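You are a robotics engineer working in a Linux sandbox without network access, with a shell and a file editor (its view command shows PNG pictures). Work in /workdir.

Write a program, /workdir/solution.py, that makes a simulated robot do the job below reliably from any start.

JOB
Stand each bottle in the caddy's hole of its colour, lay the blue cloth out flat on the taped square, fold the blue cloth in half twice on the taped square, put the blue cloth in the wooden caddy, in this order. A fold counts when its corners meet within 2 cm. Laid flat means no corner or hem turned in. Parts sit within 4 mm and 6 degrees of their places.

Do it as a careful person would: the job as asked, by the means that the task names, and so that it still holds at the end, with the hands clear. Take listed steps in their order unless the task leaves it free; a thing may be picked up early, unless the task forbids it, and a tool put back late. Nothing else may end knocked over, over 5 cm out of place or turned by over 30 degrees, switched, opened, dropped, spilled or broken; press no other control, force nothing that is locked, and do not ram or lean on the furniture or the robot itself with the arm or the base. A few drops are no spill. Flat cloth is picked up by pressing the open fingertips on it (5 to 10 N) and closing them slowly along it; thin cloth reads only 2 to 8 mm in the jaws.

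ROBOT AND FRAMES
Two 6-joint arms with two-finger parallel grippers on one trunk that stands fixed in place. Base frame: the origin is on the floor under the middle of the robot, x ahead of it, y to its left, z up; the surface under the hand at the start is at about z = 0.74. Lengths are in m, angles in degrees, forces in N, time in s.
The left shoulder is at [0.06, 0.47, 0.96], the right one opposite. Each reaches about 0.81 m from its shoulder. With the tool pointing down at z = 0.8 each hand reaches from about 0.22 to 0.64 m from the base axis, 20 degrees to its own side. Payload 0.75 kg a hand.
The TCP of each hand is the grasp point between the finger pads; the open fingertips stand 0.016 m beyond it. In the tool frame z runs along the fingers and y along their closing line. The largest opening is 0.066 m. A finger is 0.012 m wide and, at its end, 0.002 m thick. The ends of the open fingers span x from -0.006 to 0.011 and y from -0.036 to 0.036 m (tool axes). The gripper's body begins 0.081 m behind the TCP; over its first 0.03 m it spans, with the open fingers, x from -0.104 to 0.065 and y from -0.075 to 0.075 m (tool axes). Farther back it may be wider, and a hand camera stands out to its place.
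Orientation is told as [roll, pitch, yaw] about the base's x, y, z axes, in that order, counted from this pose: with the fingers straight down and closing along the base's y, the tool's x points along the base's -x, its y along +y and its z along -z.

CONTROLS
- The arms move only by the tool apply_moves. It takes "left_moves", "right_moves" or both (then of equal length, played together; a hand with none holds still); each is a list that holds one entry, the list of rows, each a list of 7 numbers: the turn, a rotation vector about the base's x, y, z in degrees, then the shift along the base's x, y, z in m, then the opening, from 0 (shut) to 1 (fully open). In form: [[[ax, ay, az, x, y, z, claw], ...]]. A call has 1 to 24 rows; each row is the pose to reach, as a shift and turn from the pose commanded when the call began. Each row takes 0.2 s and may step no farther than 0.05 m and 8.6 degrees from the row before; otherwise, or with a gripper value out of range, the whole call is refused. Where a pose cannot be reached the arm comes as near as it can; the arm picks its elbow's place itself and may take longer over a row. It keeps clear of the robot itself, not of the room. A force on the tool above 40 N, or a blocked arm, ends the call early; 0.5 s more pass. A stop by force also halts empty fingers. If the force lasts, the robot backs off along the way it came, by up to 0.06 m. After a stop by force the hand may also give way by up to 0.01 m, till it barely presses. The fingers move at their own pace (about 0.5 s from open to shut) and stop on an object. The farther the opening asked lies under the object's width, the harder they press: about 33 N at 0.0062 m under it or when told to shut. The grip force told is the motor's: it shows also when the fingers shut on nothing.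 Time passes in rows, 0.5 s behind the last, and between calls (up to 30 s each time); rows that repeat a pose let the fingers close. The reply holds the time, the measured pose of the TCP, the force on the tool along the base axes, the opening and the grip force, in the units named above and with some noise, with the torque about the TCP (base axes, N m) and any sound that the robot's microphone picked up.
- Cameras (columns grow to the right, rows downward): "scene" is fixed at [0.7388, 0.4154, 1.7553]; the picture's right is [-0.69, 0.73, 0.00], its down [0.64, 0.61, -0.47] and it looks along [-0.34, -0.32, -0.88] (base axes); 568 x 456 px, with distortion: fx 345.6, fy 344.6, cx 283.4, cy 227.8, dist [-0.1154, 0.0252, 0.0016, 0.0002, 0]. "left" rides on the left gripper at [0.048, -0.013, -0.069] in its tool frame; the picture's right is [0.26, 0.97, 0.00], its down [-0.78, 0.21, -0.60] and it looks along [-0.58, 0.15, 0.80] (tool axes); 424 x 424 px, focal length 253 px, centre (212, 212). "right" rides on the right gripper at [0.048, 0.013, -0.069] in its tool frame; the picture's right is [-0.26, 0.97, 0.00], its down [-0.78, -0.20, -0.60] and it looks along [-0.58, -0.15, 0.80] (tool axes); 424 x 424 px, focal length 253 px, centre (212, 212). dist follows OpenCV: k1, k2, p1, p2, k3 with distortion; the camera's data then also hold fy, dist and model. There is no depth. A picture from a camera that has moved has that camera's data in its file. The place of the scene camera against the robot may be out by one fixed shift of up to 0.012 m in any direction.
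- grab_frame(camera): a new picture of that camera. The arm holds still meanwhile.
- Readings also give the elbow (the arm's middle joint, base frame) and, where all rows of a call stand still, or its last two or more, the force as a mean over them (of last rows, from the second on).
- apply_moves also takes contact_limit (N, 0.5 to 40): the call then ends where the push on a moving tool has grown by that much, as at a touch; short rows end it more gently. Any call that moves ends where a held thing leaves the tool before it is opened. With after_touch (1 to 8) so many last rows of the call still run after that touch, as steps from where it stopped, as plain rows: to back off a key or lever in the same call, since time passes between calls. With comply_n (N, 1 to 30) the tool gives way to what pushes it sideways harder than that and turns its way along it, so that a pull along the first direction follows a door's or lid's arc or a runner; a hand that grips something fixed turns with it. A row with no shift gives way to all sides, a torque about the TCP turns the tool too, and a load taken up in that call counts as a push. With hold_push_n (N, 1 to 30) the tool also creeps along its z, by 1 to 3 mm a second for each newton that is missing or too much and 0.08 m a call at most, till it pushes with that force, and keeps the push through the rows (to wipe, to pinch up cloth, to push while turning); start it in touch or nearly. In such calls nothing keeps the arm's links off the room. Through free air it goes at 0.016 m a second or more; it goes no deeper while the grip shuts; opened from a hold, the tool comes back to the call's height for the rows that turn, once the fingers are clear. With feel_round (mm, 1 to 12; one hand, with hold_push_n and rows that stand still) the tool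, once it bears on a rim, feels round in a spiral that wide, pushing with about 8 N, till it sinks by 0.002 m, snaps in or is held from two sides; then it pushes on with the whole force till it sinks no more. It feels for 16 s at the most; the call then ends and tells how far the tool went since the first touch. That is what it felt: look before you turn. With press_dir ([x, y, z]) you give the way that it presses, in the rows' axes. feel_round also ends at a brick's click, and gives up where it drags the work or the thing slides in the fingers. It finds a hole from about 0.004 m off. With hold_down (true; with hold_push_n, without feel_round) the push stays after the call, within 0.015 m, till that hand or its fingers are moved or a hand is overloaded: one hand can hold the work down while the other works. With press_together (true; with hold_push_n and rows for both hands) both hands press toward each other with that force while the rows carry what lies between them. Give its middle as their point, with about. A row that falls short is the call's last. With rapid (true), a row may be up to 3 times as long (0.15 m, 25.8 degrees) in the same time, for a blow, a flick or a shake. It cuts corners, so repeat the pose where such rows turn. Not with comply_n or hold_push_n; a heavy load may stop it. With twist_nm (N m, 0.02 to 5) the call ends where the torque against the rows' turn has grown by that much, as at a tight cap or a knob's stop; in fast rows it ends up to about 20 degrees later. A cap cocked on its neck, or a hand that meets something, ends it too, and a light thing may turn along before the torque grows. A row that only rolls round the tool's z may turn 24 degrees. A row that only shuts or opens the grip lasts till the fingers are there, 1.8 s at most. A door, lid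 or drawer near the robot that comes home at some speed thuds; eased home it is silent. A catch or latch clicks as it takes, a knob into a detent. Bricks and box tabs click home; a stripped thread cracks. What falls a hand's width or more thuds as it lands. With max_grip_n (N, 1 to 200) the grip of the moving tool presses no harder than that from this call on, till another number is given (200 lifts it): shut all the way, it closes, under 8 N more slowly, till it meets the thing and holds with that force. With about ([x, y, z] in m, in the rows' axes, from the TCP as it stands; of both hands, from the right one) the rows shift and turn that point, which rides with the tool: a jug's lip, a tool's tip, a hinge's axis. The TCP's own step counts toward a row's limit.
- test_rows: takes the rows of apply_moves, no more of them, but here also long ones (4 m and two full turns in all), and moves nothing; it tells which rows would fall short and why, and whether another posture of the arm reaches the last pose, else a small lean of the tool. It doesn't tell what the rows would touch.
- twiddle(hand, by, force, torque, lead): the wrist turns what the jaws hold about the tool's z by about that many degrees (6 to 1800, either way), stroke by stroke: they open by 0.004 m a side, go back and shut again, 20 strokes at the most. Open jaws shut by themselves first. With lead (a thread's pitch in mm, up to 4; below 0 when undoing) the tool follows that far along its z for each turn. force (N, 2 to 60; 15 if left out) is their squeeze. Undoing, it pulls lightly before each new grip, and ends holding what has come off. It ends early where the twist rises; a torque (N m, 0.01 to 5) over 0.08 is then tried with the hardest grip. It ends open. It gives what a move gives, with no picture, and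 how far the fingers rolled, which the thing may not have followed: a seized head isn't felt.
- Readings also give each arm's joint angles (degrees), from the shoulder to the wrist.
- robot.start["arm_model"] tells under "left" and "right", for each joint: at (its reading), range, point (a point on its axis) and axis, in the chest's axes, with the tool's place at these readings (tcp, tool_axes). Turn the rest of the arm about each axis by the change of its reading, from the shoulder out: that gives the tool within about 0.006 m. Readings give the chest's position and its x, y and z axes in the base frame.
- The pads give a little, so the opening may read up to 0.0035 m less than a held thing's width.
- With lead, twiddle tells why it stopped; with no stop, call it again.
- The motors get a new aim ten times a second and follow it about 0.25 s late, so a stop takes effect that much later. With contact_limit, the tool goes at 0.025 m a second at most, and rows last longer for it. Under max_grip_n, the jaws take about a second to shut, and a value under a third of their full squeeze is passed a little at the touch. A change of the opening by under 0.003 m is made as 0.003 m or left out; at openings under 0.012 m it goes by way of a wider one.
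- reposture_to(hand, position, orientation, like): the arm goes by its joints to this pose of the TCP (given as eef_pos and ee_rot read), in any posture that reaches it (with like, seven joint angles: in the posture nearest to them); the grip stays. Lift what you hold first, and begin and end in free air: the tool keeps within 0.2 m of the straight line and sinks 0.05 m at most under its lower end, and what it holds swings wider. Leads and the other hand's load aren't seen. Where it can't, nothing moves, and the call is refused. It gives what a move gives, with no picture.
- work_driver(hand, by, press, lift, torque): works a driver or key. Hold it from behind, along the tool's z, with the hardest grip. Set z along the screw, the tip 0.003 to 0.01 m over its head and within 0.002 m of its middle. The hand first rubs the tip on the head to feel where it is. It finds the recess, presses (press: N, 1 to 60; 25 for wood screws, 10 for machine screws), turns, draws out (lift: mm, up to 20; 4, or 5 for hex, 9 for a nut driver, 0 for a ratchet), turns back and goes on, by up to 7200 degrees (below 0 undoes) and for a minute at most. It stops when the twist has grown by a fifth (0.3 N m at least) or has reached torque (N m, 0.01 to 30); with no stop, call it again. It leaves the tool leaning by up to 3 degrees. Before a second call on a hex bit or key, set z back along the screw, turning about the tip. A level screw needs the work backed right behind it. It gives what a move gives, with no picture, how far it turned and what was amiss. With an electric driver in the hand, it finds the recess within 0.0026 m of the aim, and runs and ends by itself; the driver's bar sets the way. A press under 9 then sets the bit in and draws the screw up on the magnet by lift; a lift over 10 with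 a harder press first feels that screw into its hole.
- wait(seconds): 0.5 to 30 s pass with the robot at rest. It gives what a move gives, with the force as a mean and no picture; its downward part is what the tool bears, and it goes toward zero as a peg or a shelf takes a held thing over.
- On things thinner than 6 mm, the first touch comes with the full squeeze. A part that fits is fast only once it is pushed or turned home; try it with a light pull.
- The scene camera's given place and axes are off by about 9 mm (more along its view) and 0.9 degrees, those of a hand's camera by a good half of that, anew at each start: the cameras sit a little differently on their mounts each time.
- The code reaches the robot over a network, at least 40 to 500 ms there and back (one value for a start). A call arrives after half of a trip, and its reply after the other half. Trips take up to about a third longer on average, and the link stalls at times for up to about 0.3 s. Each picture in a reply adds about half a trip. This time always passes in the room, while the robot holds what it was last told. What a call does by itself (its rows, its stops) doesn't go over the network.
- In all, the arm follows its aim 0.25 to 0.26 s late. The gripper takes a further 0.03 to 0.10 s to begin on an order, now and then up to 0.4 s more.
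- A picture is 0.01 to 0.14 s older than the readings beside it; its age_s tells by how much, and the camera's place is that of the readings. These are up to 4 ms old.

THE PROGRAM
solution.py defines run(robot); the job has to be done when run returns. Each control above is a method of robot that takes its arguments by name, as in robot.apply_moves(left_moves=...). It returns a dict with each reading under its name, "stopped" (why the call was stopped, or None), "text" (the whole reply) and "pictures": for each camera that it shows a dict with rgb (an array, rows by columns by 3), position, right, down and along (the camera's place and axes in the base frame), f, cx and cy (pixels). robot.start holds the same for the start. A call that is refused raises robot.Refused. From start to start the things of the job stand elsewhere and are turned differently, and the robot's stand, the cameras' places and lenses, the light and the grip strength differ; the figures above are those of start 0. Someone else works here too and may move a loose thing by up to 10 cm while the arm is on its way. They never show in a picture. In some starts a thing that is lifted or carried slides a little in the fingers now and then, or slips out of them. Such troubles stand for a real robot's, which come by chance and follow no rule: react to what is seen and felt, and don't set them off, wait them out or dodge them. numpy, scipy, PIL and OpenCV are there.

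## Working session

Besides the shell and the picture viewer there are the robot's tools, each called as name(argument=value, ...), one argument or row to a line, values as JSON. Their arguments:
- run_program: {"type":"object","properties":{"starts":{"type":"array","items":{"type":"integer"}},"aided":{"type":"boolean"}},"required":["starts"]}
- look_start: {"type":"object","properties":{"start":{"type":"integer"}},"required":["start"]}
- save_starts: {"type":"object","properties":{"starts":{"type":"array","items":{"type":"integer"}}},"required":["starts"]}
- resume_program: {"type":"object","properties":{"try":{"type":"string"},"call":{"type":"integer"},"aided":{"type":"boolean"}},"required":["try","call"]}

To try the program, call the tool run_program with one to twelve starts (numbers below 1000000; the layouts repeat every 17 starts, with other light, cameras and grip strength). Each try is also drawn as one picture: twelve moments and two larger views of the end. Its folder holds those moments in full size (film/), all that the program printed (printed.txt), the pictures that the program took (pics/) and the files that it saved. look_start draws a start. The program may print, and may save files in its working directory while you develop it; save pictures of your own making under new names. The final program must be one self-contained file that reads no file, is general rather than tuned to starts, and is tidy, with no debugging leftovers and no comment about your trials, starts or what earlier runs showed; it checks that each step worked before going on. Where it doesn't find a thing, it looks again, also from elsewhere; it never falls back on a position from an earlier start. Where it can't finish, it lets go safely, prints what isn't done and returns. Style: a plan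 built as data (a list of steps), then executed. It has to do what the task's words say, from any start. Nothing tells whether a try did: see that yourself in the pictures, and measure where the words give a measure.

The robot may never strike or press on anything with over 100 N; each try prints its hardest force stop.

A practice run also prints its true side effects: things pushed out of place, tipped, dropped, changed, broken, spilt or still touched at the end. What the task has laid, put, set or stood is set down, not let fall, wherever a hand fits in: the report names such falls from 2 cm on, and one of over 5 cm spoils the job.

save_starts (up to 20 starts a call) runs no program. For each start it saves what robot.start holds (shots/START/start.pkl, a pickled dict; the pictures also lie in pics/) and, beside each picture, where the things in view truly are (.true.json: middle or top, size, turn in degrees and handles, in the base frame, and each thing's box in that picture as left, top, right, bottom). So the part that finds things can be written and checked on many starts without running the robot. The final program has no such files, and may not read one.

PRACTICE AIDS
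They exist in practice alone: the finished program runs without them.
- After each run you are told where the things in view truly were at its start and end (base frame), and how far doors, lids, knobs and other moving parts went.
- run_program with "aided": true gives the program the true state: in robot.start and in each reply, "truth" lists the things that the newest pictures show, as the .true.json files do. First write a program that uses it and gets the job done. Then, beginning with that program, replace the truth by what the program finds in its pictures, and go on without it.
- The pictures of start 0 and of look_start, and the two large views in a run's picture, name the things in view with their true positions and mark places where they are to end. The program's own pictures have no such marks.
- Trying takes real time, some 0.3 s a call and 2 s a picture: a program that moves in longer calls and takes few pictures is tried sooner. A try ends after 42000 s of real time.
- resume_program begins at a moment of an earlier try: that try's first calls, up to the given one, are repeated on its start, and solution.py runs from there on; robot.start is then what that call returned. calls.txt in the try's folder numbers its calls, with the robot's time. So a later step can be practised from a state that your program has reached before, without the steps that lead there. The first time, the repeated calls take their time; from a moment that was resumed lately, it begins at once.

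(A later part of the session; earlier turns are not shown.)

```bash
cd /workdir/dev; cat m1_core.py
```

```text
from contextlib import suppress
from functools import cached_property
from itertools import permutations, product
from typing import Callable, NamedTuple

import cv2
import numpy as np
from scipy.ndimage import gaussian_filter1d, minimum_filter1d, uniform_filter1d
from scipy.optimize import brentq, least_squares, linear_sum_assignment
from scipy.spatial.distance import cdist
from scipy.spatial.transform import Rotation

cv2.setNumThreads(1)

HANDS = ("left", "right")
SIDE = {"left": 1, "right": -1}
OTHER = {"left": "right", "right": "left"}
# The table's height, its edge toward the robot (x) and the wall on its right (y).
TABLE, TABLE_EDGE, WALL = 0.74, -0.21, -0.685
UP = np.array([0.0, 0.0, 1.0])

# The gripper. Poses in this program are those of the point midway between the fingertips.
JAW = 0.066
TIP = np.array([0.004, 0.0, 0.016])
TIP_CORNERS = np.array([[x, y, 0.0158] for y in (-0.033, 0.033) for x in (0.009, -0.0014)])
POINTING_DOWN = np.diag([-1.0, 1.0, -1.0])

# The joints: dead band by friction and sag (degrees), stiffness (N m a degree).
JOINTS = [0, 1, 3, 4, 5, 6]
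FRICTION = np.array([0.15, 0.85, 0.45, 0.13, 0.25, 0.2])
SAG = np.array([0.0, -1.1, 0.0, 0.0, -0.3, 0.0])
STIFFNESS = np.array([4.0, 4.0, 6.0, 3.0, 4.0, 2.0])
FRICTION_FORCE = 3.0
# A turn that takes up the slack of the joints that a plain lift does not move.
SLACK = np.array([0.35, 0.0, 0.0, 0.3, 0.0, 0.8])
# How far the wrist may go from the shoulder, and how far the elbow stays bent (degrees).
SPAN, LEAST_BEND = 0.586, 30.0

# The taped square: half the distance between the tapes' middles along x and y, and the tape's width.
SQUARE_HALF = np.array([0.16, 0.18])
TAPE = 0.02


class Trouble(Exception):
    """An attempt at a step has gone wrong."""


class Stopped(Trouble):
    """The robot has ended a move early."""


# ---------------------------------------------------------------- geometry

def unit(v):
    v = np.asarray(v, float)
    return v / (np.linalg.norm(v, axis=-1, keepdims=True) + 1e-12)


def dist(a, b):
    return float(np.linalg.norm(np.asarray(a, float) - b))


def at(xy, height=0.0):
    """The point that high above a place on the table."""
    xy = np.asarray(xy, float)[..., :2]
    return np.concatenate([xy, np.full(xy.shape[:-1] + (1,), TABLE + height)], -1)


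def heading(v):
    return float(np.degrees(np.arctan2(v[1], v[0])))


def along(degrees):
    return np.array([np.cos(np.radians(degrees)), np.sin(np.radians(degrees))])


def wrap(degrees, period=360.0):
    return (degrees + period / 2) % period - period / 2


def exp_rot(vector):
    return Rotation.from_rotvec(vector).as_matrix()


def log_rot(matrix):
    return Rotation.from_matrix(matrix).as_rotvec()


def turn_between(a, b):
    return float(np.degrees(np.linalg.norm(log_rot(a @ b.T))))


def tool(yaw=0.0, lean=0.0, roll=0.0):
    """Fingers down and closing across the heading yaw, their tips swung forward by lean."""
    return Rotation.from_euler("xyz", [roll, -lean, yaw], degrees=True).as_matrix() @ POINTING_DOWN


def swing_from(a, b):
    """The shortest turn (a rotation vector) that takes the direction a to b."""
    axis = np.cross(a, b)
    return unit(axis) * np.arctan2(np.linalg.norm(axis), a @ b)


def swing_and_yaw(R):
    """A hand's axes as a tilt (a rotation vector) of the upright hand with some heading."""
    swing = swing_from(-UP, R[:, 2])
    return swing, heading(exp_rot(-swing) @ R[:, 1]) - 90


def hand_shape(p, R, opening=JAW):
    """Points on the fingers, the camera, the body and the wrist of a hand."""
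    fingers = [(x * (0.0085 + 0.15 * h), y * (opening / 2 + thick), h) for h in np.arange(0, 0.09, 0.02)
               for x in (-1, 1) for y in (-1, 1) for thick in (0, 0.003 + 0.5 * h)]
    camera = product((0.03, 0.05, 0.07), (-0.03, 0, 0.03), (0.068,))
    body = product(np.linspace(-0.108, 0.061, 7), np.linspace(-0.075, 0.075, 7), (0.097, 0.127))
    wrist = product((-0.05, 0, 0.05), (-0.05, 0, 0.05), (0.16, 0.19, 0.22, 0.25))
    return p + (np.array([*fingers, *camera, *body, *wrist]) * [1, 1, -1]) @ R.T


# ---------------------------------------------------------------- cameras

class View:
    """A picture with its camera's place p and axes R."""

    def __init__(self, picture):
        self.rgb = np.ascontiguousarray(picture["rgb"][..., :3])
        self.p = np.array(picture["position"], float)
        axes = np.array([picture["right"], picture["down"], picture["along"]], float)
        self.R = Rotation.from_matrix(axes.T).as_matrix()
        self.focal = np.array([picture["f"], picture.get("fy", picture["f"])], float)
        self.centre = np.array([picture["cx"], picture["cy"]], float) - 0.5
        self.lens = None if picture.get("dist") is None else np.array(picture["dist"], float)
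        self.log = np.log(cv2.GaussianBlur(self.rgb.astype(np.float32), (0, 0), 0.7) + 4)
        self.clear = np.ones(self.rgb.shape[:2], np.float32)

    @cached_property
    def grey(self):
        """The colour of the bare table, as a logarithm."""
        pixels = np.stack(np.meshgrid(*[np.arange(2, size, 5.0) for size in self.rgb.shape[1::-1]]), -1).reshape(-1, 2)
        places, shades = self.hit(pixels), read_pixels(self.log, pixels)
        bare = ((read_pixels(self.clear, pixels) > 0.99) & (np.ptp(shades, axis=1) < 0.4)
                & (places[:, 0] > -SQUARE_HALF[0] - 0.03) & (np.linalg.norm(places - self.p * [1, 1, 0] - TABLE * UP, axis=1) < 0.4))
        return np.median(shades[bare], 0) if bare.sum() > 50 else np.full(3, np.median(shades))

    def project(self, points):
        local = (np.asarray(points, float) - self.p) @ self.R
        xy = local[..., :2] / np.maximum(local[..., 2:], 1e-3)
        if self.lens is not None:
            k1, k2, p1, p2, k3 = self.lens
            x, y = xy[..., 0], xy[..., 1]
            r2 = np.minimum(x * x + y * y, 2.0)
            k = 1 + r2 * (k1 + r2 * (k2 + r2 * k3))
            xy = np.stack([x * k + 2 * p1 * x * y + p2 * (r2 + 2 * x * x),
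                           y * k + p1 * (r2 + 2 * y * y) + 2 * p2 * x * y], -1)
        return xy * self.focal + self.centre

    def rays(self, pixels):
        xy = (np.asarray(pixels, float) - self.centre) / self.focal
        if self.lens is not None:
            xy = cv2.undistortPoints(xy.reshape(-1, 1, 2), np.eye(3), self.lens).reshape(xy.shape)
        return np.concatenate([xy, np.ones_like(xy[..., :1])], -1) @ self.R.T

    def hit(self, pixels, height=0.0):
        """Where the pixels' rays meet the level that high above the table."""
        rays = self.rays(pixels)
        return self.p + rays * ((TABLE + height - self.p[2]) / np.minimum(rays[..., 2:], -1e-3))

    def sample(self, image, points):
        """The image's values at points in space; zero outside it."""
        return read_pixels(image, self.project(points))


def read_pixels(image, pixels):
    flat = np.clip(pixels, -9, 9999).astype(np.float32).reshape(-1, 2)
    grid = np.resize(flat, (-(-len(flat) // 1024), 1024, 2))
    values = cv2.remap(image, grid, None, cv2.INTER_LINEAR).reshape((-1,) + image.shape[2:])
    return values[:len(flat)].reshape(pixels.shape[:-1] + image.shape[2:])


def edge_offsets(profiles, offsets):
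    """Where each profile rises most steeply, and how steeply."""
    slope = np.maximum(gaussian_filter1d(profiles, 1.5, axis=-1, order=1, mode="nearest"), 0)
    peak = slope.max(-1, keepdims=True)
    near = np.abs(np.arange(slope.shape[-1]) - slope.argmax(-1)[..., None]) <= 6
    weight = np.maximum(slope - 0.5 * peak, 0) * near + 1e-9
    return (weight * offsets).sum(-1) / weight.sum(-1), peak[..., 0]


def fit_line(points):
    """The line (nx, ny, c) with nx x + ny y + c = 0 through most of the points."""
    points = np.asarray(points, np.float32)
    dx, dy, x, y = cv2.fitLine(points, cv2.DIST_L1, 0, 1e-5, 1e-4).ravel().astype(float)
    return np.array([-dy, dx, dy * x - dx * y])


def crossing(a, b):
    point = np.cross(a, b)
    return point[:2] / (point[2] if abs(point[2]) > 1e-9 else 1e-9)


def find_fingertips(view, side, expected):
    """The four corners of the open fingertips in a hand camera's picture, or None."""
    grey = view.log.mean(2)
    corners = []
    for finger, edge_headings in enumerate(((174, 118), (29, 78))):
        first, second = expected[2 * finger:2 * finger + 2]
        before, after = (along(h) * [side, 1] * 40 for h in edge_headings)
        outline = np.array([first + before, first, second, second + after])
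        ways = unit(np.diff(outline, axis=0))
        outward = ways[:, ::-1] * [1, -1] * side * (1 - 2 * finger)
        shares = np.linspace(0.2, 0.8, 12)[:, None]
        spots = outline[:-1, None] + np.diff(outline, axis=0)[:, None] * shares
        shifts = np.stack(np.meshgrid(*[np.arange(-40, 41, 1.5)] * 2), -1).reshape(-1, 1, 1, 2)
        contrast = (read_pixels(grey, spots + shifts + 3 * outward[:, None])
                    - read_pixels(grey, spots + shifts - 3 * outward[:, None]))
        score = np.clip(contrast, -0.6, 0.6).mean((1, 2))
        if score.max() < 0.25:
            return None
        spots = spots + shifts[score.argmax()]
        offsets = np.arange(-5, 5.1, 0.4)
        across = read_pixels(np.exp(grey), spots[:, :, None] + offsets[:, None] * outward[:, None, None])
        edges = spots + edge_offsets(across, offsets)[0][..., None] * outward[:, None]
        lines = [fit_line(edge) for edge in edges]
        corners += [crossing(lines[0], lines[1]), crossing(lines[1], lines[2])]
    return np.array(corners)


def tape_likeness(view):
    """Per pixel: how yellow, how bright, whether seen."""
    warm = (view.log[..., 0] + view.log[..., 1]) / 2
    return np.dstack([warm - view.log[..., 2], warm, view.clear])


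def band_score(middle, one_side, other_side):
    """Above 0.4 where a band is brighter and yellower than the like ground on both its sides."""
    rise = np.minimum(middle - one_side, middle - other_side)
    unlike = np.abs(one_side - other_side)
    score = np.minimum(rise[..., 0] / 0.15, rise[..., 1] / 0.2) - unlike[..., 1] - 2 * unlike[..., 0]
    return np.where(np.minimum(one_side[..., 2], other_side[..., 2]) > 0.99, score, -1.0)


def square_sides(step):
    """For each side of the square: the axis across it, its sign, and points along its middle."""
    for axis in (0, 1):
        for sign in (-1, 1):
            run = np.arange(0.025 - SQUARE_HALF[1 - axis], SQUARE_HALF[1 - axis] - 0.024, step)
            points = np.zeros((len(run), 2))
            points[:, axis], points[:, 1 - axis] = sign * SQUARE_HALF[axis], run
            yield axis, sign, points


def search_square(view):
    """The centre and heading of the taped square wherever it shows best in a view, or None."""
    cell = 0.004
    xs, ys = np.arange(0.0, 1.0, cell), np.arange(-0.6, 0.6, cell)
    plan = cv2.blur(view.sample(tape_likeness(view), at(np.stack(np.meshgrid(xs, ys, indexing="ij"), -1))), (2, 2))
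    bands = [band_score(plan, np.roll(plan, 5, a), np.roll(plan, -5, a)) > 0.4 for a in (0, 1)]
    bands = [cv2.GaussianBlur(b.astype(np.float32), (0, 0), 2) for b in bands]
    best = (0.35, None)
    for yaw in np.arange(-24, 25, 2.0):
        votes = 0
        for axis, _, points in square_sides(0.02):
            shifts = np.round(points @ [along(yaw), along(yaw + 90)] / cell).astype(int)
            votes = votes + np.sqrt(np.mean([np.roll(bands[axis], -s, (0, 1)) for s in shifts], 0)) / 4
        i, j = np.unravel_index(votes.argmax(), votes.shape)
        if votes[i, j] > best[0]:
            best = (votes[i, j], (np.array([xs[i], ys[j]]), yaw))
    return best[1]


def tape_edges(view, features, reach):
    """Rows (u, v, axis, coordinate): pixels on the tape's edges and where they belong."""
    offsets = np.arange(-reach - TAPE, reach + TAPE, 0.001)
    width, flank = 20, 16
    rows = []
    for axis, sign, points in square_sides(0.008):
        across = np.eye(2)[axis]
        strips = view.sample(features, at(points[:, None] + offsets[:, None] * across))
        ground = uniform_filter1d(strips, 6, axis=1)
        score = band_score(uniform_filter1d(strips, 12, axis=1), np.roll(ground, flank, 1), np.roll(ground, -flank, 1))
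        score[:, :width] = score[:, -width:] = -1
        for i in np.flatnonzero(score.max(1) > 0.4):
            for edge in (-1, 1):
                span = score[i].argmax() + edge * np.arange(flank, 2, -1)
                offset = edge_offsets(strips[i, span, :2].sum(1), offsets[span])[0]
                pixel = view.project(at(points[i] + offset * across))
                rows.append([*pixel, axis, sign * SQUARE_HALF[axis] + edge * TAPE / 2])
    return np.array(rows).reshape(-1, 4)


def register(view, shift_doubt, turn_doubt):
    """Corrects the view's camera pose by the tape; gives the fit's information matrix, or None."""
    p, R = view.p, view.R
    features = tape_likeness(view)
    doubt = np.repeat([shift_doubt, turn_doubt], 3)
    change = np.zeros(6)
    stages = ((0.05, 0.008), (0.025, 0.003), (0.008, 0.001))

    def misfit(x, rows, scale):
        view.p, view.R = p + x[:3], exp_rot(x[3:]) @ R
        errors = view.hit(rows[:, :2])[np.arange(len(rows)), rows[:, 2].astype(int)] - rows[:, 3]
        return np.r_[errors, x / doubt * scale]

    for reach, scale in stages[0 if turn_doubt > 0.03 else 1:]:
        rows = tape_edges(view, features, reach)
        if len(rows) < 30:
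            view.p, view.R = p, R
            return None
        fit = least_squares(misfit, change, loss="cauchy", f_scale=scale, args=(rows, scale))
        change = fit.x
        good = np.abs(misfit(change, rows, scale)[:-6]) < 0.002
    if good.mean() < 0.8:
        view.p, view.R = p, R
        return None
    slopes = fit.jac[:-6][good] / 0.0015
    return slopes.T @ slopes


# ---------------------------------------------------------------- arms

class Calibration:
    """What the pictures tell of the robot's stand and of each arm's errors.

    Positions in this program are told from the middle of the taped square, x away from the robot.
    """

    # Joint offsets (6), a shift of the whole arm (3), shift (3) and turn (3) of the camera on its mount.
    ARM_DOUBT = np.r_[np.radians([1.2, 0.6, 0.8, 3.0, 2.5, 2.5]), 0.005, 0.005, 0.003, [0.004] * 3, [0.006] * 3]

    def __init__(self):
        doubt = np.r_[self.ARM_DOUBT, self.ARM_DOUBT, 0.04, 0.04, 0.07]
        self.errors, self.evidence, self.information = np.zeros(33), np.zeros(33), np.diag(doubt ** -2.0)
        self.rough_stand = np.zeros(3)

    def stand(self):
        """The place and axes of the robot's base."""
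        x, y, yaw = self.rough_stand + self.errors[30:]
        return np.array([x, y, 0.0]), exp_rot(yaw * UP)

    def state(self):
        return self.errors, self.evidence, self.information

    def take(self, misfit, weight):
        """Takes in a measurement whose misfit depends on the errors."""
        evidence, information = self.evidence, self.information
        for _ in range(3):
< truncated lines 347-428 >
...bring the fingertips to that pose, and by how much they miss it."""
        facing, offsets = self.facing(p), np.degrees(self.errors[:6])
        usual = np.array([-self.side * facing, 30, 75, 0, 70, self.side * wrap(swing_and_yaw(R)[1] - facing)])
        origin, axes = self.calibration.stand()
        goal = (p - R @ TIP - origin) @ axes - self.errors[6:9], axes.T @ R
        best = self.inverse(*goal, usual if q is None else q + offsets)
        if q is not None and best[1] > 0.003:
            best = min(best, self.inverse(*goal, usual), key=lambda found: found[1])
        return best[0] - offsets, best[1]

    def overreach(self, p, R):
        return dist(p + R @ self.wrist, self.shoulder) - SPAN

    def eased(self, p, R):
        """The axes R, tilted outward just as far as the arm's length needs."""
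        across = np.r_[along(self.facing(p) - 90), 0]

        def excess(angle):
            return self.overreach(p, exp_rot(across * angle) @ R)

        if excess(0.0) <= 0:
            return R
        return exp_rot(across * (brentq(excess, 0.0, 1.0, xtol=1e-4) if excess(1.0) < 0 else 1.0)) @ R

    def facing(self, p):
        return heading(np.asarray(p)[:2] - self.shoulder[:2])

    def yaw_of(self, p, R):
        """The hand's heading, counted so that it never passes the wrist's end."""
        return self.facing(p) + wrap(swing_and_yaw(R)[1] - self.facing(p))

    def reaches(self, p, R):
        """Whether the pose is reached clear of the joints' ends and of the stretched postures."""
        if self.overreach(p, R) > -0.004:
            return False
        q, miss = self.solve(p, R)
        margin = np.array([5, 4, 4, 5, 4, 10])
        return miss < 0.001 and q[4] > 12 and (q > self.limits[0] + margin).all() and (q < self.limits[1] - margin).all()

    def read(self, reply):
        turn = Rotation.from_euler("xyz", reply[self.name + "_ee_rot"], degrees=True).as_matrix()
        rounded = np.array(reply[self.name + "_joint angles"])[JOINTS]
        q, miss = self.inverse(np.array(reply[self.name + "_eef_pos"]), turn @ POINTING_DOWN, rounded)
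        self.q = q if np.abs(q - rounded).max() < 1.0 else rounded
        self.opening, self.grip = reply[self.name + "_opening"], reply[self.name + "_grip_force"]
        self.force = np.array(reply[self.name + "_force"])

    def resume(self):
        """Takes the present posture as the one that was asked for."""
        self.wanted, self.drag, self.push = self.q.copy(), np.zeros(6), np.zeros(3)
        self.told = self.forward(self.q + SAG)[:2]
        self.aim = self.pose()

    def order(self, p, R, push):
        """The TCP pose to command for a fingertip pose, allowing for sag, friction and a push."""
        q = self.solve(p, self.eased(p, R), self.wanted)[0]
        self.drag = np.clip(self.drag + (q - self.wanted) / 0.08, -1, 1)
        self.wanted, self.aim, self.push = q, (p, R), push
        give = self.forward(q)[2][:3].T @ push / STIFFNESS
        return self.forward(np.clip(q + SAG + FRICTION * self.drag + give, *(self.limits + [[0.5], [-0.5]])))[:2]

    def learn_offset(self):
        """In free air, what the arm is off by shows where its command truly lies."""
        found = self.wanted + 0.9 * (self.q - self.wanted)
        (p, R), (p_wanted, R_wanted) = self.forward(found)[:2], self.forward(self.wanted)[:2]
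        self.told, self.wanted = (self.told[0] + p - p_wanted, R @ R_wanted.T @ self.told[1]), found

    def camera(self):
        p, R = self.true_tcp(self.q)
        return p + R @ (self.mount[0] + self.errors[9:12]), R @ exp_rot(self.errors[12:]) @ self.mount[1]

    def tips_in_picture(self, view, points=TIP_CORNERS):
        local = (points * [1, self.side, 1] - self.mount[0] - self.errors[9:12]) @ exp_rot(self.errors[12:]) @ self.mount[1]
        return local[:, :2] / local[:, 2:] * view.focal + view.centre


def between(a, b, shares, turn=None):
    """Waypoints (p, R, claw, push) on the straight way from a to b; the hand turns the short way or by turn."""
    (swing, yaw), (last_swing, last_yaw) = swing_and_yaw(a[1]), swing_and_yaw(b[1])
    turn = wrap(last_yaw - yaw) if turn is None else turn
    return [(a[0] + (b[0] - a[0]) * s, exp_rot(swing + (last_swing - swing) * s) @ tool(yaw + turn * s),
             a[2] + (b[2] - a[2]) * s, a[3] + (b[3] - a[3]) * s) for s in shares]


def to(p=None, R=None, claw=None, press=0.0):
    """A goal for one hand; what is left out stays as it is. press: its push on the table, in N."""
    return None if p is None else np.asarray(p, float), R, claw, -press * UP


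def leg(step=0.042, rows=1, **goals):
    """A straight stretch for the named hands, in at least that many rows of at most that step."""
    return goals, step, rows


def resting(hand):
    return to([-0.12, SIDE[hand] * 0.42, TABLE + 0.32], tool(-SIDE[hand] * 45), 1.0)


class Rig:
    """The robot with both its arms and its cameras."""

    def __init__(self, robot):
        self.robot = robot
        self.calibration = Calibration()
        self.arms = {hand: Arm(hand, robot.start, self.calibration) for hand in HANDS}
        self.square_found, self.moves, self.time = False, 0, 0.0

    def route(self, legs):
        hands = [hand for hand in HANDS if any(hand in goals for goals, _, _ in legs)]
        now = {h: (*self.arms[h].aim, self.arms[h].claw, self.arms[h].push) for h in hands}
        paths = {h: [] for h in hands}
        for goals, step, rows in legs:
            ends = {h: tuple(old if new is None else new for old, new in zip(now[h], goals.get(h, now[h])))
                    for h in hands}
            turns = {h: self.arms[h].yaw_of(*ends[h][:2]) - self.arms[h].yaw_of(*now[h][:2]) for h in hands}
            for h in hands:
                angle = max(abs(turns[h]), turn_between(ends[h][1], now[h][1]))
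                rows = max(rows, dist(ends[h][0], now[h][0]) / step, angle / 7.4)
            rows = int(np.ceil(rows))
            for h in hands:
                paths[h] += between(now[h], ends[h], np.arange(1, rows + 1) / rows, turns[h])
            now = ends
        return paths

    def commands(self, paths):
        """Rows {hand: (p, R, claw, 0)} of commanded poses, none farther apart than a row may step."""
        rows = [{h: (*self.arms[h].told, self.arms[h].claw, 0) for h in paths}]
        for waypoints in zip(*paths.values()):
            last = rows[-1]
            row = {h: (*self.arms[h].order(p, R, push), claw, 0) for h, (p, R, claw, push) in zip(paths, waypoints)}
            parts = max(max(dist(row[h][0], last[h][0]) / 0.0495, turn_between(row[h][1], last[h][1]) / 8.55) for h in row)
            parts = max(1, int(np.ceil(parts)))
            pieces = {h: between(last[h], row[h], np.arange(1, parts + 1) / parts) for h in row}
            rows += [{h: pieces[h][k] for h in row} for k in range(parts)]
        return rows[1:]

    def move(self, *legs, free=True, **options):
        """Plays the legs. free: the hands end in free air."""
        self.follow(self.route(legs), free, **options)

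    def follow(self, paths, free, **options):
        rows = self.commands(paths)
        self.moves += 1
        for first in range(0, len(rows), 24):
            part = rows[first:first + 24]
            moves = {}
            for hand in paths:
                p0, R0 = self.arms[hand].told
                moves[hand + "_moves"] = [[[*np.degrees(log_rot(R @ R0.T)).tolist(), *(p - p0).tolist(),
                                            float(np.clip(claw, 0, 1))] for p, R, claw, _ in (row[hand] for row in part)]]
            reply = self.robot.apply_moves(**moves, **options)
            self.time = reply["t"]
            for arm in self.arms.values():
                arm.read(reply)
            for hand in paths:
                p, R, self.arms[hand].claw, _ = part[-1][hand]
                self.arms[hand].told = (p, R)
            if reply["stopped"]:
                for hand in paths:
                    self.arms[hand].resume()
                raise Stopped(reply["stopped"])
        for hand in paths:
            if free and not self.arms[hand].push.any():
                self.arms[hand].learn_offset()

    def come_anew(self, **goals):
        """Comes down on the goals from a little above, so that the joints' friction acts as it did before."""
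        aside = {}
        for hand, (p, R, _, _) in goals.items():
            arm = self.arms[hand]
            aside[hand] = to(*arm.pose(arm.solve(p + 0.009 * UP, arm.eased(p, R), arm.wanted)[0] + SLACK))
        self.move(leg(rows=2, **aside), leg(rows=2, **goals))

    def settle(self, hands, tolerance=0.002, upright=0.003):
        """Works off what the hands still miss their aim by."""
        for _ in range(3):
            misses = {h: self.arms[h].pose()[0] - self.arms[h].aim[0] for h in hands}
            say("      settle", {h: np.round(m * 1000, 1).tolist() for h, m in misses.items()})  #dev
            off = [h for h, miss in misses.items() if np.hypot(*miss[:2]) > tolerance or abs(miss[2]) > upright]
            if not off:
                return
            self.come_anew(**{h: to(*self.arms[h].aim) for h in off})

    def press(self, forces):
        """Presses the fingertips down from just over the table; gives for each hand the push to ask for."""
        asked = dict(forces)
        for _ in range(4):
            self.move(leg(rows=2, **{h: to(press=asked[h]) for h in forces}), leg(**{h: to(press=asked[h]) for h in forces}))
            lacking = {h: force + FRICTION_FORCE - self.arms[h].force[2] for h, force in forces.items()}
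            say("press", asked, {h: (self.arms[h].force.tolist(), round(self.arms[h].pose()[0][2] - TABLE, 4)) for h in forces})  #dev
            if all(-5 < lack < 2 for lack in lacking.values()):
                break
            asked = {h: float(np.clip(asked[h] + 0.8 * lacking[h], 1, force + 11)) for h, force in forces.items()}
        return asked

    def rest(self):
        """Lifts both hands and takes them aside."""
        if self.square_found:
            self.move(leg(**{h: to(at(arm.aim[0], max(0.2, arm.aim[0][2] - TABLE))) for h, arm in self.arms.items()}),
                      leg(**{hand: resting(hand) for hand in HANDS}))

    def is_resting(self):
        return all(dist(arm.pose()[0], resting(hand)[0]) < 0.05 for hand, arm in self.arms.items())

    def look(self, camera):
        """A new picture, its camera's pose corrected as well as is known."""
        view = View(self.robot.grab_frame(camera=camera)["pictures"][camera])
        if camera == "scene":
            origin, axes = self.calibration.stand()
            view.p, view.R = origin + axes @ view.p, axes @ view.R
            if self.square_found:
                register(view, 0.03, 0.04)
            return view
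        arm = self.arms[camera]
        if not arm.mount_known and arm.opening > JAW - 0.001:
            self.calibrate_mount(arm, view)
        view.clear = self.clear_of_fingers(arm, view)
        view.p, view.R = arm.camera()
        if self.square_found:
            arm.calibrations += self.calibrate_arm(arm, view)
        view.tool = arm.pose()  #dev
        return view

    def find_square(self, camera):
        """Looks for the taped square, from whose middle all positions are told from then on."""
        found = search_square(self.look(camera))
        if found:
            centre, yaw = found
            self.calibration.rough_stand = np.array([-centre @ along(yaw), -centre @ along(yaw + 90), -np.radians(yaw)])
            self.square_found = True
            for arm in self.arms.values():
                arm.aim = arm.pose(arm.wanted)
        return self.square_found

    def get_bearings(self):
        """Finds the taped square and calibrates both arms on it."""
        for hand in HANDS:
            self.look(hand)
        if not self.square_found and not any(self.find_square(camera) for camera in ("scene", *HANDS)):
            self.move(leg(**{hand: to([0.3, SIDE[hand] * 0.25, TABLE + 0.35], tool(-SIDE[hand] * 70), 1.0) for hand in HANDS}))
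            raise Trouble("the taped square is not to be seen")
        for place, height, yaw, lean in (((-0.08, 0.21), 0.35, -90, 10), ((0.0, 0.2), 0.24, -90, 0), ((-0.12, 0.16), 0.25, -20, 0)):
            self.move(leg(**{h: to(at(np.array(place) * [1, SIDE[h]], height), tool(SIDE[h] * yaw, lean), 1.0) for h in HANDS}),
                      leg(left=to(), right=to()))
            for hand in HANDS:
                self.look(hand)
        say("calibrated", [(a.calibrations, a.mount_known) for a in self.arms.values()], self.calibration.stand()[0])  #dev
        self.move(leg(left=resting("left")))

    def has_bearings(self):
        return all(arm.calibrations > 0 for arm in self.arms.values())

    def calibrate_mount(self, arm, view):
        """The open fingertips in the picture tell how the camera sits on the hand."""
        tips = find_fingertips(view, arm.side, arm.tips_in_picture(view))
        if tips is None:
            return
        fit, before = self.calibration, self.calibration.state()
        fit.take(lambda: (arm.tips_in_picture(view) - tips).ravel(), np.eye(8))
        arm.mount_known = np.abs(arm.tips_in_picture(view) - tips).max() < 2.5
        if not arm.mount_known:
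            fit.errors, fit.evidence, fit.information = before

    def calibrate_arm(self, arm, view):
        """The tape in the picture tells where the hand truly is; gives whether it showed well enough."""
        doubt = np.diag(np.linalg.inv(self.calibration.information))[arm.share]
        information = register(view, *((0.02, 0.08) if doubt[3:5].sum() > np.radians(1.5) ** 2 else (0.004, 0.012)))
        if information is None:
            return False
        scatter = np.diag(np.repeat([0.0007, 0.002], 3) ** 2)

        def misfit():
            p, R = arm.camera()
            return np.r_[p - view.p, log_rot(R @ view.R.T)]

        self.calibration.take(misfit, information @ np.linalg.inv(np.eye(6) + scatter @ information))
        trust = np.linalg.inv(scatter)
        change = np.linalg.solve(information + trust, trust @ misfit())
        view.p, view.R = view.p + change[:3], exp_rot(change[3:]) @ view.R
        return True

    @staticmethod
    def clear_of_fingers(arm, view):
        """One where the hand's own fingers do not hide the view."""
        clear = np.ones(view.rgb.shape[:2], np.float32)
        for sign in (-1, 1):
            inner = arm.opening / 2 - 0.001
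            section = [(0.011, 0.003, 0.017), (-0.003, 0.003, 0.017), (0.021, 0.022, -0.024), (-0.016, 0.02, -0.06)]
            points = np.array([[x, sign * (inner + y), z] for x, thick, z in section for y in (0, thick)]
                              + [[0.024, sign * (inner + 0.05), -0.03], [-0.016, sign * (inner + 0.05), -0.06]])
            hull = cv2.convexHull(np.round(arm.tips_in_picture(view, points)).astype(np.int32))
            cv2.fillConvexPoly(clear, hull, 0)
        return clear
```

```bash
cd /workdir/dev; sed -n 1,420p m5_cloth.py
```

```text
# ---------------------------------------------------------------- handling the cloth

HOVER, HANG = 0.09, 0.37
PRESS, FIRM_PRESS, CLOTH_GRIP, LAYER = 7.0, 15.0, 16.0, 0.002
LEANS = (0, 8, 16, 24, 32, -8, -16)
# A hem is taken this near its corners, or else farther along it.
NEAR_CORNER, OFF_CORNER = 0.016, 0.035
# A ridge is pinched up that far from the cloth's edge and that wide; the later ones are tried after a miss.
RIDGES = ((0.02, 0.039), (0.028, 0.046), (0.013, 0.039), (0.02, 0.054))
# The first fold is laid down turned by so much, so that both arms reach the second.
FOLD_HEADING = -22.0
# Where the left hand goes to look for the cloth, and the right hand likewise: place and heading.
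SEARCH = (((-0.05, 0.3), 0), ((-0.05, 0.12), -30), ((-0.08, 0.5), 40))


def overlooking(hand):
    return to([-0.08, SIDE[hand] * 0.21, TABLE + 0.35], tool(-SIDE[hand] * 90, 10), 1.0)


def tilted(R, way, degrees):
    """The axes R with the wrist swung toward the heading way."""
    return exp_rot(np.radians(degrees) * np.r_[along(way + 90), 0]) @ R


class Pinch:
    """Where and how a hand presses its open fingertips down, inset from a place on the cloth's edge."""

    def __init__(self, arm, edge, outward, inset, opening, yaw, lean, layers):
        self.arm, self.hand, self.edge, self.outward, self.inset = arm, arm.name, edge, outward, inset
        self.opening, self.yaw, self.lean, self.layers = opening, yaw, lean, layers
        self.R, self.vertex, self.berth = tool(yaw, lean), None, 0.0
        # How hard it presses, how far the hand follows the outer finger, and how thick the catch must read.
        self.force, self.sweep, self.least = PRESS, 0.0, 0.0004

    @property
    def place(self):
        return self.edge - self.inset * self.outward

    @cached_property
    def shape(self):
        return hand_shape(at(self.place), self.R, self.opening)

    @property
    def awkwardness(self):
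        return abs(self.lean) / 20 + max(0.0, abs(wrap(self.yaw - self.arm.facing(self.place))) - 100) / 40


class EdgePinch(Pinch):
    """One fingertip on the table beside the cloth's edge, the other bite inside it. sense: which finger is outside."""

    def __init__(self, arm, edge, outward, bite, sense, lean, layers=1, vertex=None, margin=0.02):
        opening = min(JAW, bite + margin)
        super().__init__(arm, edge, outward, bite - opening / 2, opening, heading(outward) - 90 * sense, lean, layers)
        self.R, self.bite, self.sense, self.vertex = tilted(self.R, heading(outward), 1 + layers), bite, sense, vertex


class RidgePinch(Pinch):
    """Both fingertips on the cloth, on either side of a line that is to become a fold."""

    def __init__(self, arm, edge, outward, ridge, yaw, lean, layers):
        super().__init__(arm, edge, outward, *ridge, yaw, lean, layers)
        self.berth, self.force = 0.02, PRESS if layers == 1 else FIRM_PRESS


def easiest(pinches):
    if not pinches:
        raise Trouble("the cloth is out of reach")
    return min(pinches, key=lambda pinch: pinch.awkwardness)


class Carry:
    """The hands that hold the cloth, moved as one. way: the heading across the held edge or ridge."""

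    def __init__(self, arms, way, stretch=0.0):
        self.middle, self.way = np.mean([arm.aim[0][:2] for arm in arms], 0), way
        self.holds = {}
        for arm in arms:
            offset = np.r_[arm.aim[0][:2] - self.middle, 0]
            self.holds[arm.name] = offset + stretch / 2 * unit(offset), arm.aim[1]

    def leg(self, middle, height, way, tilt=0.0, step=0.025):
        turn = exp_rot(np.radians(way - self.way) * UP)
        return leg(step, **{hand: to(at(middle, height) + turn @ offset, tilted(turn @ R, way, tilt))
                            for hand, (offset, R) in self.holds.items()})

    def hoist(self, height, goal, way, tilt=0.0):
        """The legs that lift the cloth till it hangs free, and swing it round to a place."""
        shares = np.linspace(0, 1, 5)
        return [self.leg(self.middle, 0.5 * height, self.way),
                *(self.leg(self.middle + s * (goal - self.middle), height, self.way + s * (way - self.way), s * tilt) for s in shares),
                leg(rows=2, **{hand: to() for hand in self.holds})]


class Cloth:
    """Both hands' work on the cloth."""

    def __init__(self, rig, bottles):
        self.rig, self.bottles, self.arms = rig, bottles, rig.arms
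        self.chance = np.random.default_rng(0)
        self.chance = np.random.default_rng(START)  #dev
        self.seen, self.seen_at, self.flat_sides = None, None, CLOTH
        # In a row: pinches that caught nothing, spreads, and spreads that came out nearly flat.
        self.misses, self.spreads, self.near_misses = 0, 0, 0

    @property
    def leniency(self):
        """How much more than at first a result may be off, once the work has gone on for long."""
        return 0.006 * max(0.0, self.rig.time / 1000 - 1.8)

    # Looking.

    def outline(self):
        """The cloth on and around the square, seen anew if a hand has moved since."""
        if self.seen_at != self.rig.moves:
            self.move(leg(**{hand: overlooking(hand) for hand in HANDS}), leg(rows=2, left=to(), right=to()))
            self.seen, self.seen_at = Outline([self.rig.look(hand) for hand in HANDS]), self.rig.moves
            report_cloth(self.seen)  #dev
        return self.seen

    def find(self):
        """The cloth wherever it lies."""
        heap = Outline([self.rig.look("scene")], (0.05, 0.0), 0.65)
        for place, yaw in SEARCH:
            if heap.area > HEAP_AREA:
                break
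            self.move(leg(**{h: to(at(np.array(place) * [1, SIDE[h]], 0.35), tool(SIDE[h] * yaw), 1.0) for h in HANDS}),
                      leg(left=to(), right=to()))
            heap = max((Outline([self.rig.look(h)], (0.05, 0.0), 0.65) for h in HANDS), key=lambda found: found.area)
        if heap.area < HEAP_AREA:
            raise Trouble("the blue cloth is not to be seen")
        return heap

    def aim_anew(self, pinch):
        """Corrects a pinch by a look from close above."""
        near = Outline([self.rig.look(pinch.hand)], pinch.place, 0.16)
        SPY.log[-1]["tag"] = "hover"  #dev
        if pinch.vertex is not None:
            shifts = [v.place - pinch.vertex.place for v in near.vertices if v.outward @ pinch.vertex.outward > 0.8]
            shift = min(shifts, key=np.linalg.norm, default=np.ones(2))
            if np.linalg.norm(shift) < 0.018:
                pinch.edge = pinch.edge + shift
                say("   vertex shift", pinch.hand, np.round(shift * 1000, 1))  #dev
                return
        steps = np.arange(0.025, -0.025, -0.001)
        inside = [step for step in steps if near.found and near.depth(pinch.edge + step * pinch.outward) > 0]
        say("   edge shift", pinch.hand, np.round(inside[:1], 3))  #dev
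        if not inside or inside[0] == steps[0]:
            raise Trouble("the cloth's edge is not where it was")
        pinch.edge = pinch.edge + inside[0] * pinch.outward

    # Pinching.

    def feasible(self, pinches):
        """Those of the pinches that the arm can make clear of the caddy and its bottles."""
        return [pinch for pinch in pinches if pinch.place[0] > TABLE_EDGE + 0.02 and self.is_clear(pinch.shape)
                and all(pinch.arm.reaches(at(pinch.place, height), pinch.R) for height in (0, 0.04))]

    def pinches(self, hand, edge, outward, bite, senses=(1, -1), **more):
        return self.feasible(EdgePinch(self.arms[hand], edge, outward, bite, sense, lean, **more)
                             for sense, lean in product(senses, LEANS))

    def is_clear(self, shape):
        caddy, low = self.bottles.caddy, shape[shape[:, 2] < TABLE + RIM + 0.008, :2]
        return self.bottles.clearance(shape) > 0.012 and not (caddy.covers(low, 0.008) & ~caddy.in_tray(low, -0.008)).any()

    def holds(self, hand):
        return self.arms[hand].claw < 0.01 and self.arms[hand].opening > 0.0004

    def check_holds(self, hands):
        if not all(self.holds(hand) for hand in hands):
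            raise Trouble("the cloth is not in the fingers")

    def approach(self, *pinches):
        """Goes over the places to pinch and looks at them again."""
        self.move(leg(**{p.hand: to(at(p.place + p.berth * p.outward, HOVER), p.R, 1.0) for p in pinches}),
                  leg(**{p.hand: to() for p in pinches}))
        for pinch in pinches:
            self.aim_anew(pinch)

    def move(self, *legs, free=True, **options):
        """Plays the legs with cloth in the fingers, and goes on where the robot takes its settling for a loss."""
        paths = self.rig.route(legs)
        for _ in range(4):
            try:
                return self.rig.follow(paths, free, **options)
            except Stopped as stop:
                if "left the tool" not in str(stop):
                    raise
            gaps = sum(cdist([self.arms[hand].aim[0]], [waypoint[0] for waypoint in path])[0] for hand, path in paths.items())
            paths = {hand: path[-1 - gaps[::-1].argmin():] for hand, path in paths.items()}
        raise Trouble("the cloth keeps slipping")

    def take(self, *pinches):
        """Presses the open fingertips down, shuts them slowly and lifts a little."""
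        hands = [pinch.hand for pinch in pinches]

        def goals(height=0.0, shut=0.0, push=None):
            floors = {p: p.layers * LAYER / 2 + CADDY_FLOOR * self.bottles.caddy.in_tray(p.place) for p in pinches}
            return {p.hand: to(at(p.place - p.sweep * shut * p.opening / 2 * p.outward, floors[p] + height), p.R,
                               (1 - shut) * p.opening / JAW, push[p.hand] if push else 0.0) for p in pinches}

        self.misses += 1
        self.move(leg(0.03, **goals(0.02)), leg(0.01, **goals(0.007)))
        self.rig.settle(hands, 0.0015)
        self.move(leg(**goals()), free=False)
        push = self.rig.press({p.hand: p.force for p in pinches})
        start = {p.hand: (p.arm.pose()[0], p.arm.force[2]) for p in pinches}  #dev
        self.move(leg(rows=5, **goals(0.0, 1 - 0.013 / min(p.opening for p in pinches), push)), free=False, max_grip_n=200)
        light = {p.hand: push[p.hand] * PRESS / p.force for p in pinches}
        for share in (1.0, 0.5, 0.0):
            shut = goals(0.0, 1.0, {hand: share * light[hand] for hand in hands})
            self.move(leg(**shut), leg(rows=2, **shut), free=False, max_grip_n=CLOTH_GRIP)
            if all(p.arm.opening < 0.003 + p.layers * LAYER for p in pinches):
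                break
            say("   reshut", [p.arm.opening for p in pinches])  #dev
        for p in pinches:  #dev
            say("   shut", p.hand, "lean", p.lean, "op", round(p.arm.opening * 1000, 1), "grip", p.arm.grip, "off", np.round((start[p.hand][0] - at(p.place)) * 1000, 1), "slid", np.round((p.arm.pose()[0] - start[p.hand][0])[:2] * 1000, 1), "F", start[p.hand][1], p.arm.force[2])  #dev
        if not all(p.arm.opening > p.least for p in pinches):
            self.move(leg(rows=5, **goals(push=light)), leg(**goals(push=light)), leg(0.015, **goals(0.03)), free=False)
            raise Trouble("the fingers have not caught the cloth")
        self.move(leg(0.012, rows=2, **{h: to(at(self.arms[h].pose()[0], 0.026), claw=0.0) for h in hands}))
        for pinch in pinches:  #dev
            TUNE["pics"] and (self.rig.look(pinch.hand, "up"), report_hold(pinch))  #dev
        self.check_holds(hands)
        self.misses = 0

    def let_go(self, hands):
        """Opens the fingers a little and draws them off the cloth, the way they point."""
        def drawn(back, rise, more):
            return {h: to(self.arms[h].aim[0] - back * self.arms[h].pose()[1][:, 2] + rise * UP,
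                          claw=(self.arms[h].opening + more) / JAW) for h in hands}

        say("   set", cloth_mm(), spread_of(), "tilt", [np.round(np.degrees(np.arcsin(self.arms[h].pose()[1][:2, 2]))).tolist() for h in hands])  #dev
        self.move(leg(rows=2, **drawn(0, 0.002, 0.012)), leg(**{h: to() for h in hands}), leg(0.012, **drawn(0.035, 0.002, 0.012)),
                  leg(0.03, **drawn(0.05, 0.06, 0.028)), free=False)

    def heap_on_square(self, hand):
        """Carries the cloth that hangs from one hand to the square, and draws it out there."""
        mirror = [1, SIDE[hand]]
        self.move(leg(0.03, **{hand: to(at(self.arms[hand].aim[0], 0.3))}), leg(**{OTHER[hand]: resting(OTHER[hand])}),
                  leg(**{hand: to(at(np.array([-0.1, -0.05]) * mirror, 0.27), tool(-45 * SIDE[hand]))}),
                  leg(0.035, **{hand: to(at(np.array([0.03, 0.05]) * mirror, 0.05))}),
                  leg(0.03, **{hand: to(at(np.array([0.07, 0.08]) * mirror, 0.02))}))
        self.let_go([hand])

    def set_free(self):
        """Lays down what the hands still hold, and lifts them off."""
        holding = [hand for hand in HANDS if self.holds(hand)]
        places = {hand: self.arms[hand].aim[0] for hand in HANDS}
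        empty = {h: to(at(places[h], max(0.14, places[h][2] - TABLE)), claw=1.0) for h in HANDS if h not in holding}
        if empty:
            self.move(leg(rows=2, **{h: to(claw=max(self.arms[h].claw, 0.5)) for h in empty}), leg(0.03, **empty))
        if len(holding) == 1 and (places[holding[0]][2] > TABLE + 0.1 or (np.abs(places[holding[0]][:2]) > SQUARE_HALF).any()):
            self.heap_on_square(holding[0])
        elif holding:
            middle = np.mean([places[h][:2] for h in holding], 0)
            shift = np.clip(middle, -0.08, 0.08) - middle
            self.move(leg(0.03, **{h: to(places[h] + np.r_[shift / 2, 0]) for h in holding}),
                      leg(0.03, **{h: to(at(places[h][:2] + shift, 0.015)) for h in holding}), free=False)
            self.let_go(holding)

    def draw_in(self, carry, length, y, glide, tilt):
        """Lets the hanging cloth down beyond the table's edge and draws it in; the edge smooths its lower corners."""
        self.check_holds(HANDS)
        stations = ((-0.03, length - 0.005), (-0.012, length - 0.04), (0.2 * length, 0.45 * length),
                    (0.45 * length, 0.27 * length), (length - 0.008, glide))
        return [carry.leg([TABLE_EDGE + x, y], height, 0, tilt, 0.008 + length / 14) for x, height in stations]

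    # Bringing it to the square.

    def middle_pinch(self, heap, whim):
        """A pinch with both fingertips on the cloth, as near its middle as may be. whim: a shift and a turn off that."""
        spots = [spot for spot in grid(heap.centre, 0.16, 0.02) if heap.depth(spot) > 0.012]
        for spot in sorted(spots, key=lambda spot: dist(spot, heap.centre + whim[:2])):
            arm = self.arms[HANDS[int(spot[1] < 0)]]
            for turn in (0, -45, 45):
                yaw = arm.facing(spot) + whim[2] + turn
                options = self.feasible(Pinch(arm, spot, along(yaw + 90), 0.0, JAW, yaw, lean, 3) for lean in LEANS)
                if options:
                    return easiest(options)
        raise Trouble("the cloth is out of reach")

    def fetch(self):
        """Takes the cloth by its middle and lays it on the square."""
        whim = self.chance.uniform(-1, 1, 3) * [0.03, 0.03, 80] * (self.misses > 0)
        pinch = self.middle_pinch(self.find(), whim)
        for height in (0.22, 0.14):
            hand = pinch.hand
            self.move(leg(**{hand: to(at(pinch.place, height), pinch.R, 1.0), OTHER[hand]: resting(OTHER[hand])}),
                      leg(**{hand: to()}))
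            heap = Outline([self.rig.look(hand)], pinch.place, 0.22)
            if not heap.found:
                raise Trouble("the cloth is not where it was")
            pinch = self.middle_pinch(heap, whim)
        if self.misses or self.bottles.caddy.in_tray(pinch.place):
            pinch.force = FIRM_PRESS
        say("FETCH", pinch.hand, pinch.place)  #dev
        self.move(leg(**{pinch.hand: to(at(pinch.place, HOVER), pinch.R, 1.0)}))
        self.take(pinch)
        self.heap_on_square(pinch.hand)

    # Opening it up.

    def trail(self, hand):
        """Lets the cloth hang from one hand and draws it out across the square; the other hand then looks."""
        other, side = OTHER[hand], SIDE[hand]
        start, end = np.array([-0.18, -0.14 * side]), np.array([0.11, 0.17 * side])
        way = unit(end - start)
        R = tool(heading(way) - 90 * side)
        self.move(leg(**{hand: to(at((self.arms[hand].aim[0][:2] + start) / 2, 0.25)), other: resting(other)}),
                  leg(**{hand: to(at(start, HANG), R)}), leg(rows=3, **{hand: to()}),
                  leg(0.035, **{hand: to(at(end - 0.11 * way, 0.04))}), leg(0.03, **{hand: to(at(end, 0.02))}))
        self.check_holds([hand])
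        self.move(leg(**{other: overlooking(other)}), leg(**{other: to()}))
        outline = Outline([self.rig.look(other)])
        SPY.log[-1]["tag"] = "trail"  #dev
        return outline

    def tip_pinches(self, hand, vertex):
        """The pinches at a pointed place, each with how little it is liked."""
        return [(pinch.awkwardness + abs(turn) / 25 + 1.5 * (pinch.sense != SIDE[hand]), pinch) for turn in (0, -25, 25)
                for pinch in self.pinches(hand, vertex.place, along(heading(vertex.outward) + turn), 0.03, vertex=vertex)]

    def first_hold(self, outline):
        options = [(min(vertex.unlike_corner, 6.0) + cost / 2 + self.chance.random(), pinch)
                   for vertex in sorted(outline.vertices, key=lambda v: v.unlike_corner)[:5]
                   for hand in HANDS for cost, pinch in self.tip_pinches(hand, vertex)]
        return min(options, key=lambda option: option[0], default=(0, None))[1]

    def second_hold(self, holder, outline):
        """Where the free hand takes the trailing cloth, and how long the trail is."""
        p, R = holder.pose()
        length = np.linalg.norm(outline.points - p[:2], axis=1).max() if outline.found else 0.0
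        options = []
        for vertex in outline.vertices:
            span, flaw = dist(vertex.place, p[:2]), min(vertex.unlike_corner, 4.0) / 2
            dislike = flaw + 60 * (length - span)
            if length > 0.29:
                dislike = min(dislike + 1.5, 2 * flaw + 60 * max(0.0, span - 0.265) + 100 * max(0.0, 0.21 - span))
            if dislike < 6:
                options += [(dislike + cost / 3, pinch) for cost, pinch in self.tip_pinches(OTHER[holder.name], vertex)
                            if cdist(pinch.shape, hand_shape(p, R)).min() > 0.035]
        if not options:
            raise Trouble("the trailing cloth shows no tip to take")
        return min(options, key=lambda option: option[0])[1], length

    def open_up(self, held):
        """Passes the cloth from hand to hand by its lowest tip till both hold it far apart, and lays it out."""
        say("OPEN UP", held.hand, np.round(held.edge, 3), round(held.vertex.unlike_corner, 1))  #dev
        self.move(leg(**{OTHER[held.hand]: resting(OTHER[held.hand])}))
        self.approach(held)
        self.take(held)
        for passes in range(4):
            second, length = self.second_hold(held.arm, self.trail(held.hand))
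            report_hold(held); say("TRAIL", round(length, 3), (np.round(second.edge, 3), round(dist(second.edge, held.arm.pose()[0][:2]), 3), round(second.vertex.angle), round(second.vertex.unlike_corner, 1)))  #dev
            self.approach(second)
            self.take(second)
            if length > 0.24 or passes == 3:
                break
            self.let_go([held.hand])
            held = second
        carry = self.hang_taut(dict.fromkeys(HANDS, tool(0)), 0.36)
        self.move(*self.draw_in(carry, 0.25, 0.0, 0.04, 0), carry.leg([0.11, 0], 0.03, 0), free=False)
        self.let_go(HANDS)

    def hang_taut(self, axes, widest):
        """Lets the cloth hang between both hands beyond the table's edge, and draws them apart till it is taut."""
        arms = self.arms
        left, right = (arms[h].pose()[0][:2] for h in HANDS)
        width, turn, goal = dist(left, right) - 0.01, wrap(heading(left - right) - 90), np.array([TABLE_EDGE - 0.025, 0.0])

        def pair(middle, height, share=1.0):
            goals = {}
            for h in HANDS:
                p = at(middle + SIDE[h] * width / 2 * along(90 + (1 - share) * turn), height)
                spin = arms[h].yaw_of(at(goal), axes[h]) - arms[h].yaw_of(*arms[h].aim)
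                goals[h] = to(p, between((*arms[h].aim, 0, 0), (p, axes[h], 0, 0), [share], spin)[0][1])
            return goals

        self.move(leg(0.03, **pair((left + right) / 2, 0.14, 0.0)), leg(**pair((left + right) / 4 + 0.3 * goal, 0.24, 0.5)),
                  leg(**pair(0.6 * goal, 0.3)), leg(**pair(goal, 0.29)))
        while width < widest:
            self.check_holds(HANDS)
            width += 0.012
            self.move(leg(rows=2, **pair(goal, 0.29)), free=False)
            reached = dist(*(arms[h].pose()[0] for h in HANDS))
            say("   stretch", round(width, 3), round(reached, 3), [arms[h].force.tolist() for h in HANDS], [arms[h].opening for h in HANDS])  #dev
            if reached < width - 0.009:
                return Carry(arms.values(), 0, reached - 0.001 - width)
        return Carry(arms.values(), 0)

    def hem_pinches(self, left, right, outward, bite, inset):
        """The best two pinches for the hem between two corners, with how little they are liked; or None."""
        options = []
        for hand, corner, other in (("left", left, right), ("right", right, left)):
            inward = unit(other.place - corner.place)
            sense = 1 if wrap(heading(outward) - heading(inward)) > 0 else -1
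            options.append(self.pinches(hand, corner.place + inset * inward, outward, bite, [sense], vertex=corner if inset == NEAR_CORNER else None))
        pairs = [(sum(abs(pinch.lean - 16) / 30 for pinch in pair), pair) for pair in product(*options)
                 if cdist(pair[0].shape, pair[1].shape).min() > 0.045]
        return min(pairs, key=lambda option: option[0], default=None)

    def best_hem(self, outline):
        """The two pinches for the likeliest hem that the hands can take, and how far from its ends they are; or None."""
        options, bite = [], self.chance.choice((0.023, 0.028))
        inset = self.chance.choice((NEAR_CORNER, OFF_CORNER)) if outline.area > 0.6 * CLOTH.prod() else NEAR_CORNER
        for doubt, first, second in sorted(outline.hems(), key=lambda hem: hem[0])[:6]:
            outward = along(heading(second.place - first.place) - 90)
            best = self.hem_pinches(*sorted((first, second), key=lambda vertex: -vertex.place[1]), outward, bite, inset)
            say("  hem", round(doubt, 1), np.round(first.place, 3), np.round(second.place, 3), best and (round(best[0], 1), [p.lean for p in best[1]]))  #dev
            if best:
                options.append((doubt + best[0] / 2 + (1 + self.spreads) * self.chance.random(), (best[1], inset)))
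        return min(options, key=lambda option: option[0], default=(0, None))[1]

    def spread(self, pair, inset):
        """Takes the cloth by the ends of one hem and lays it out."""
        pair[0].force = pair[1].force = self.chance.choice(TUNE["hem_forces"])  #dev
        say("SPREAD", round(inset * 1000), "bite", pair[0].bite, "sense", pair[0].sense, "force", pair[0].force, [np.round(p.edge, 3) for p in pair])  #dev
        self.approach(*pair)
        self.take(*pair)
```

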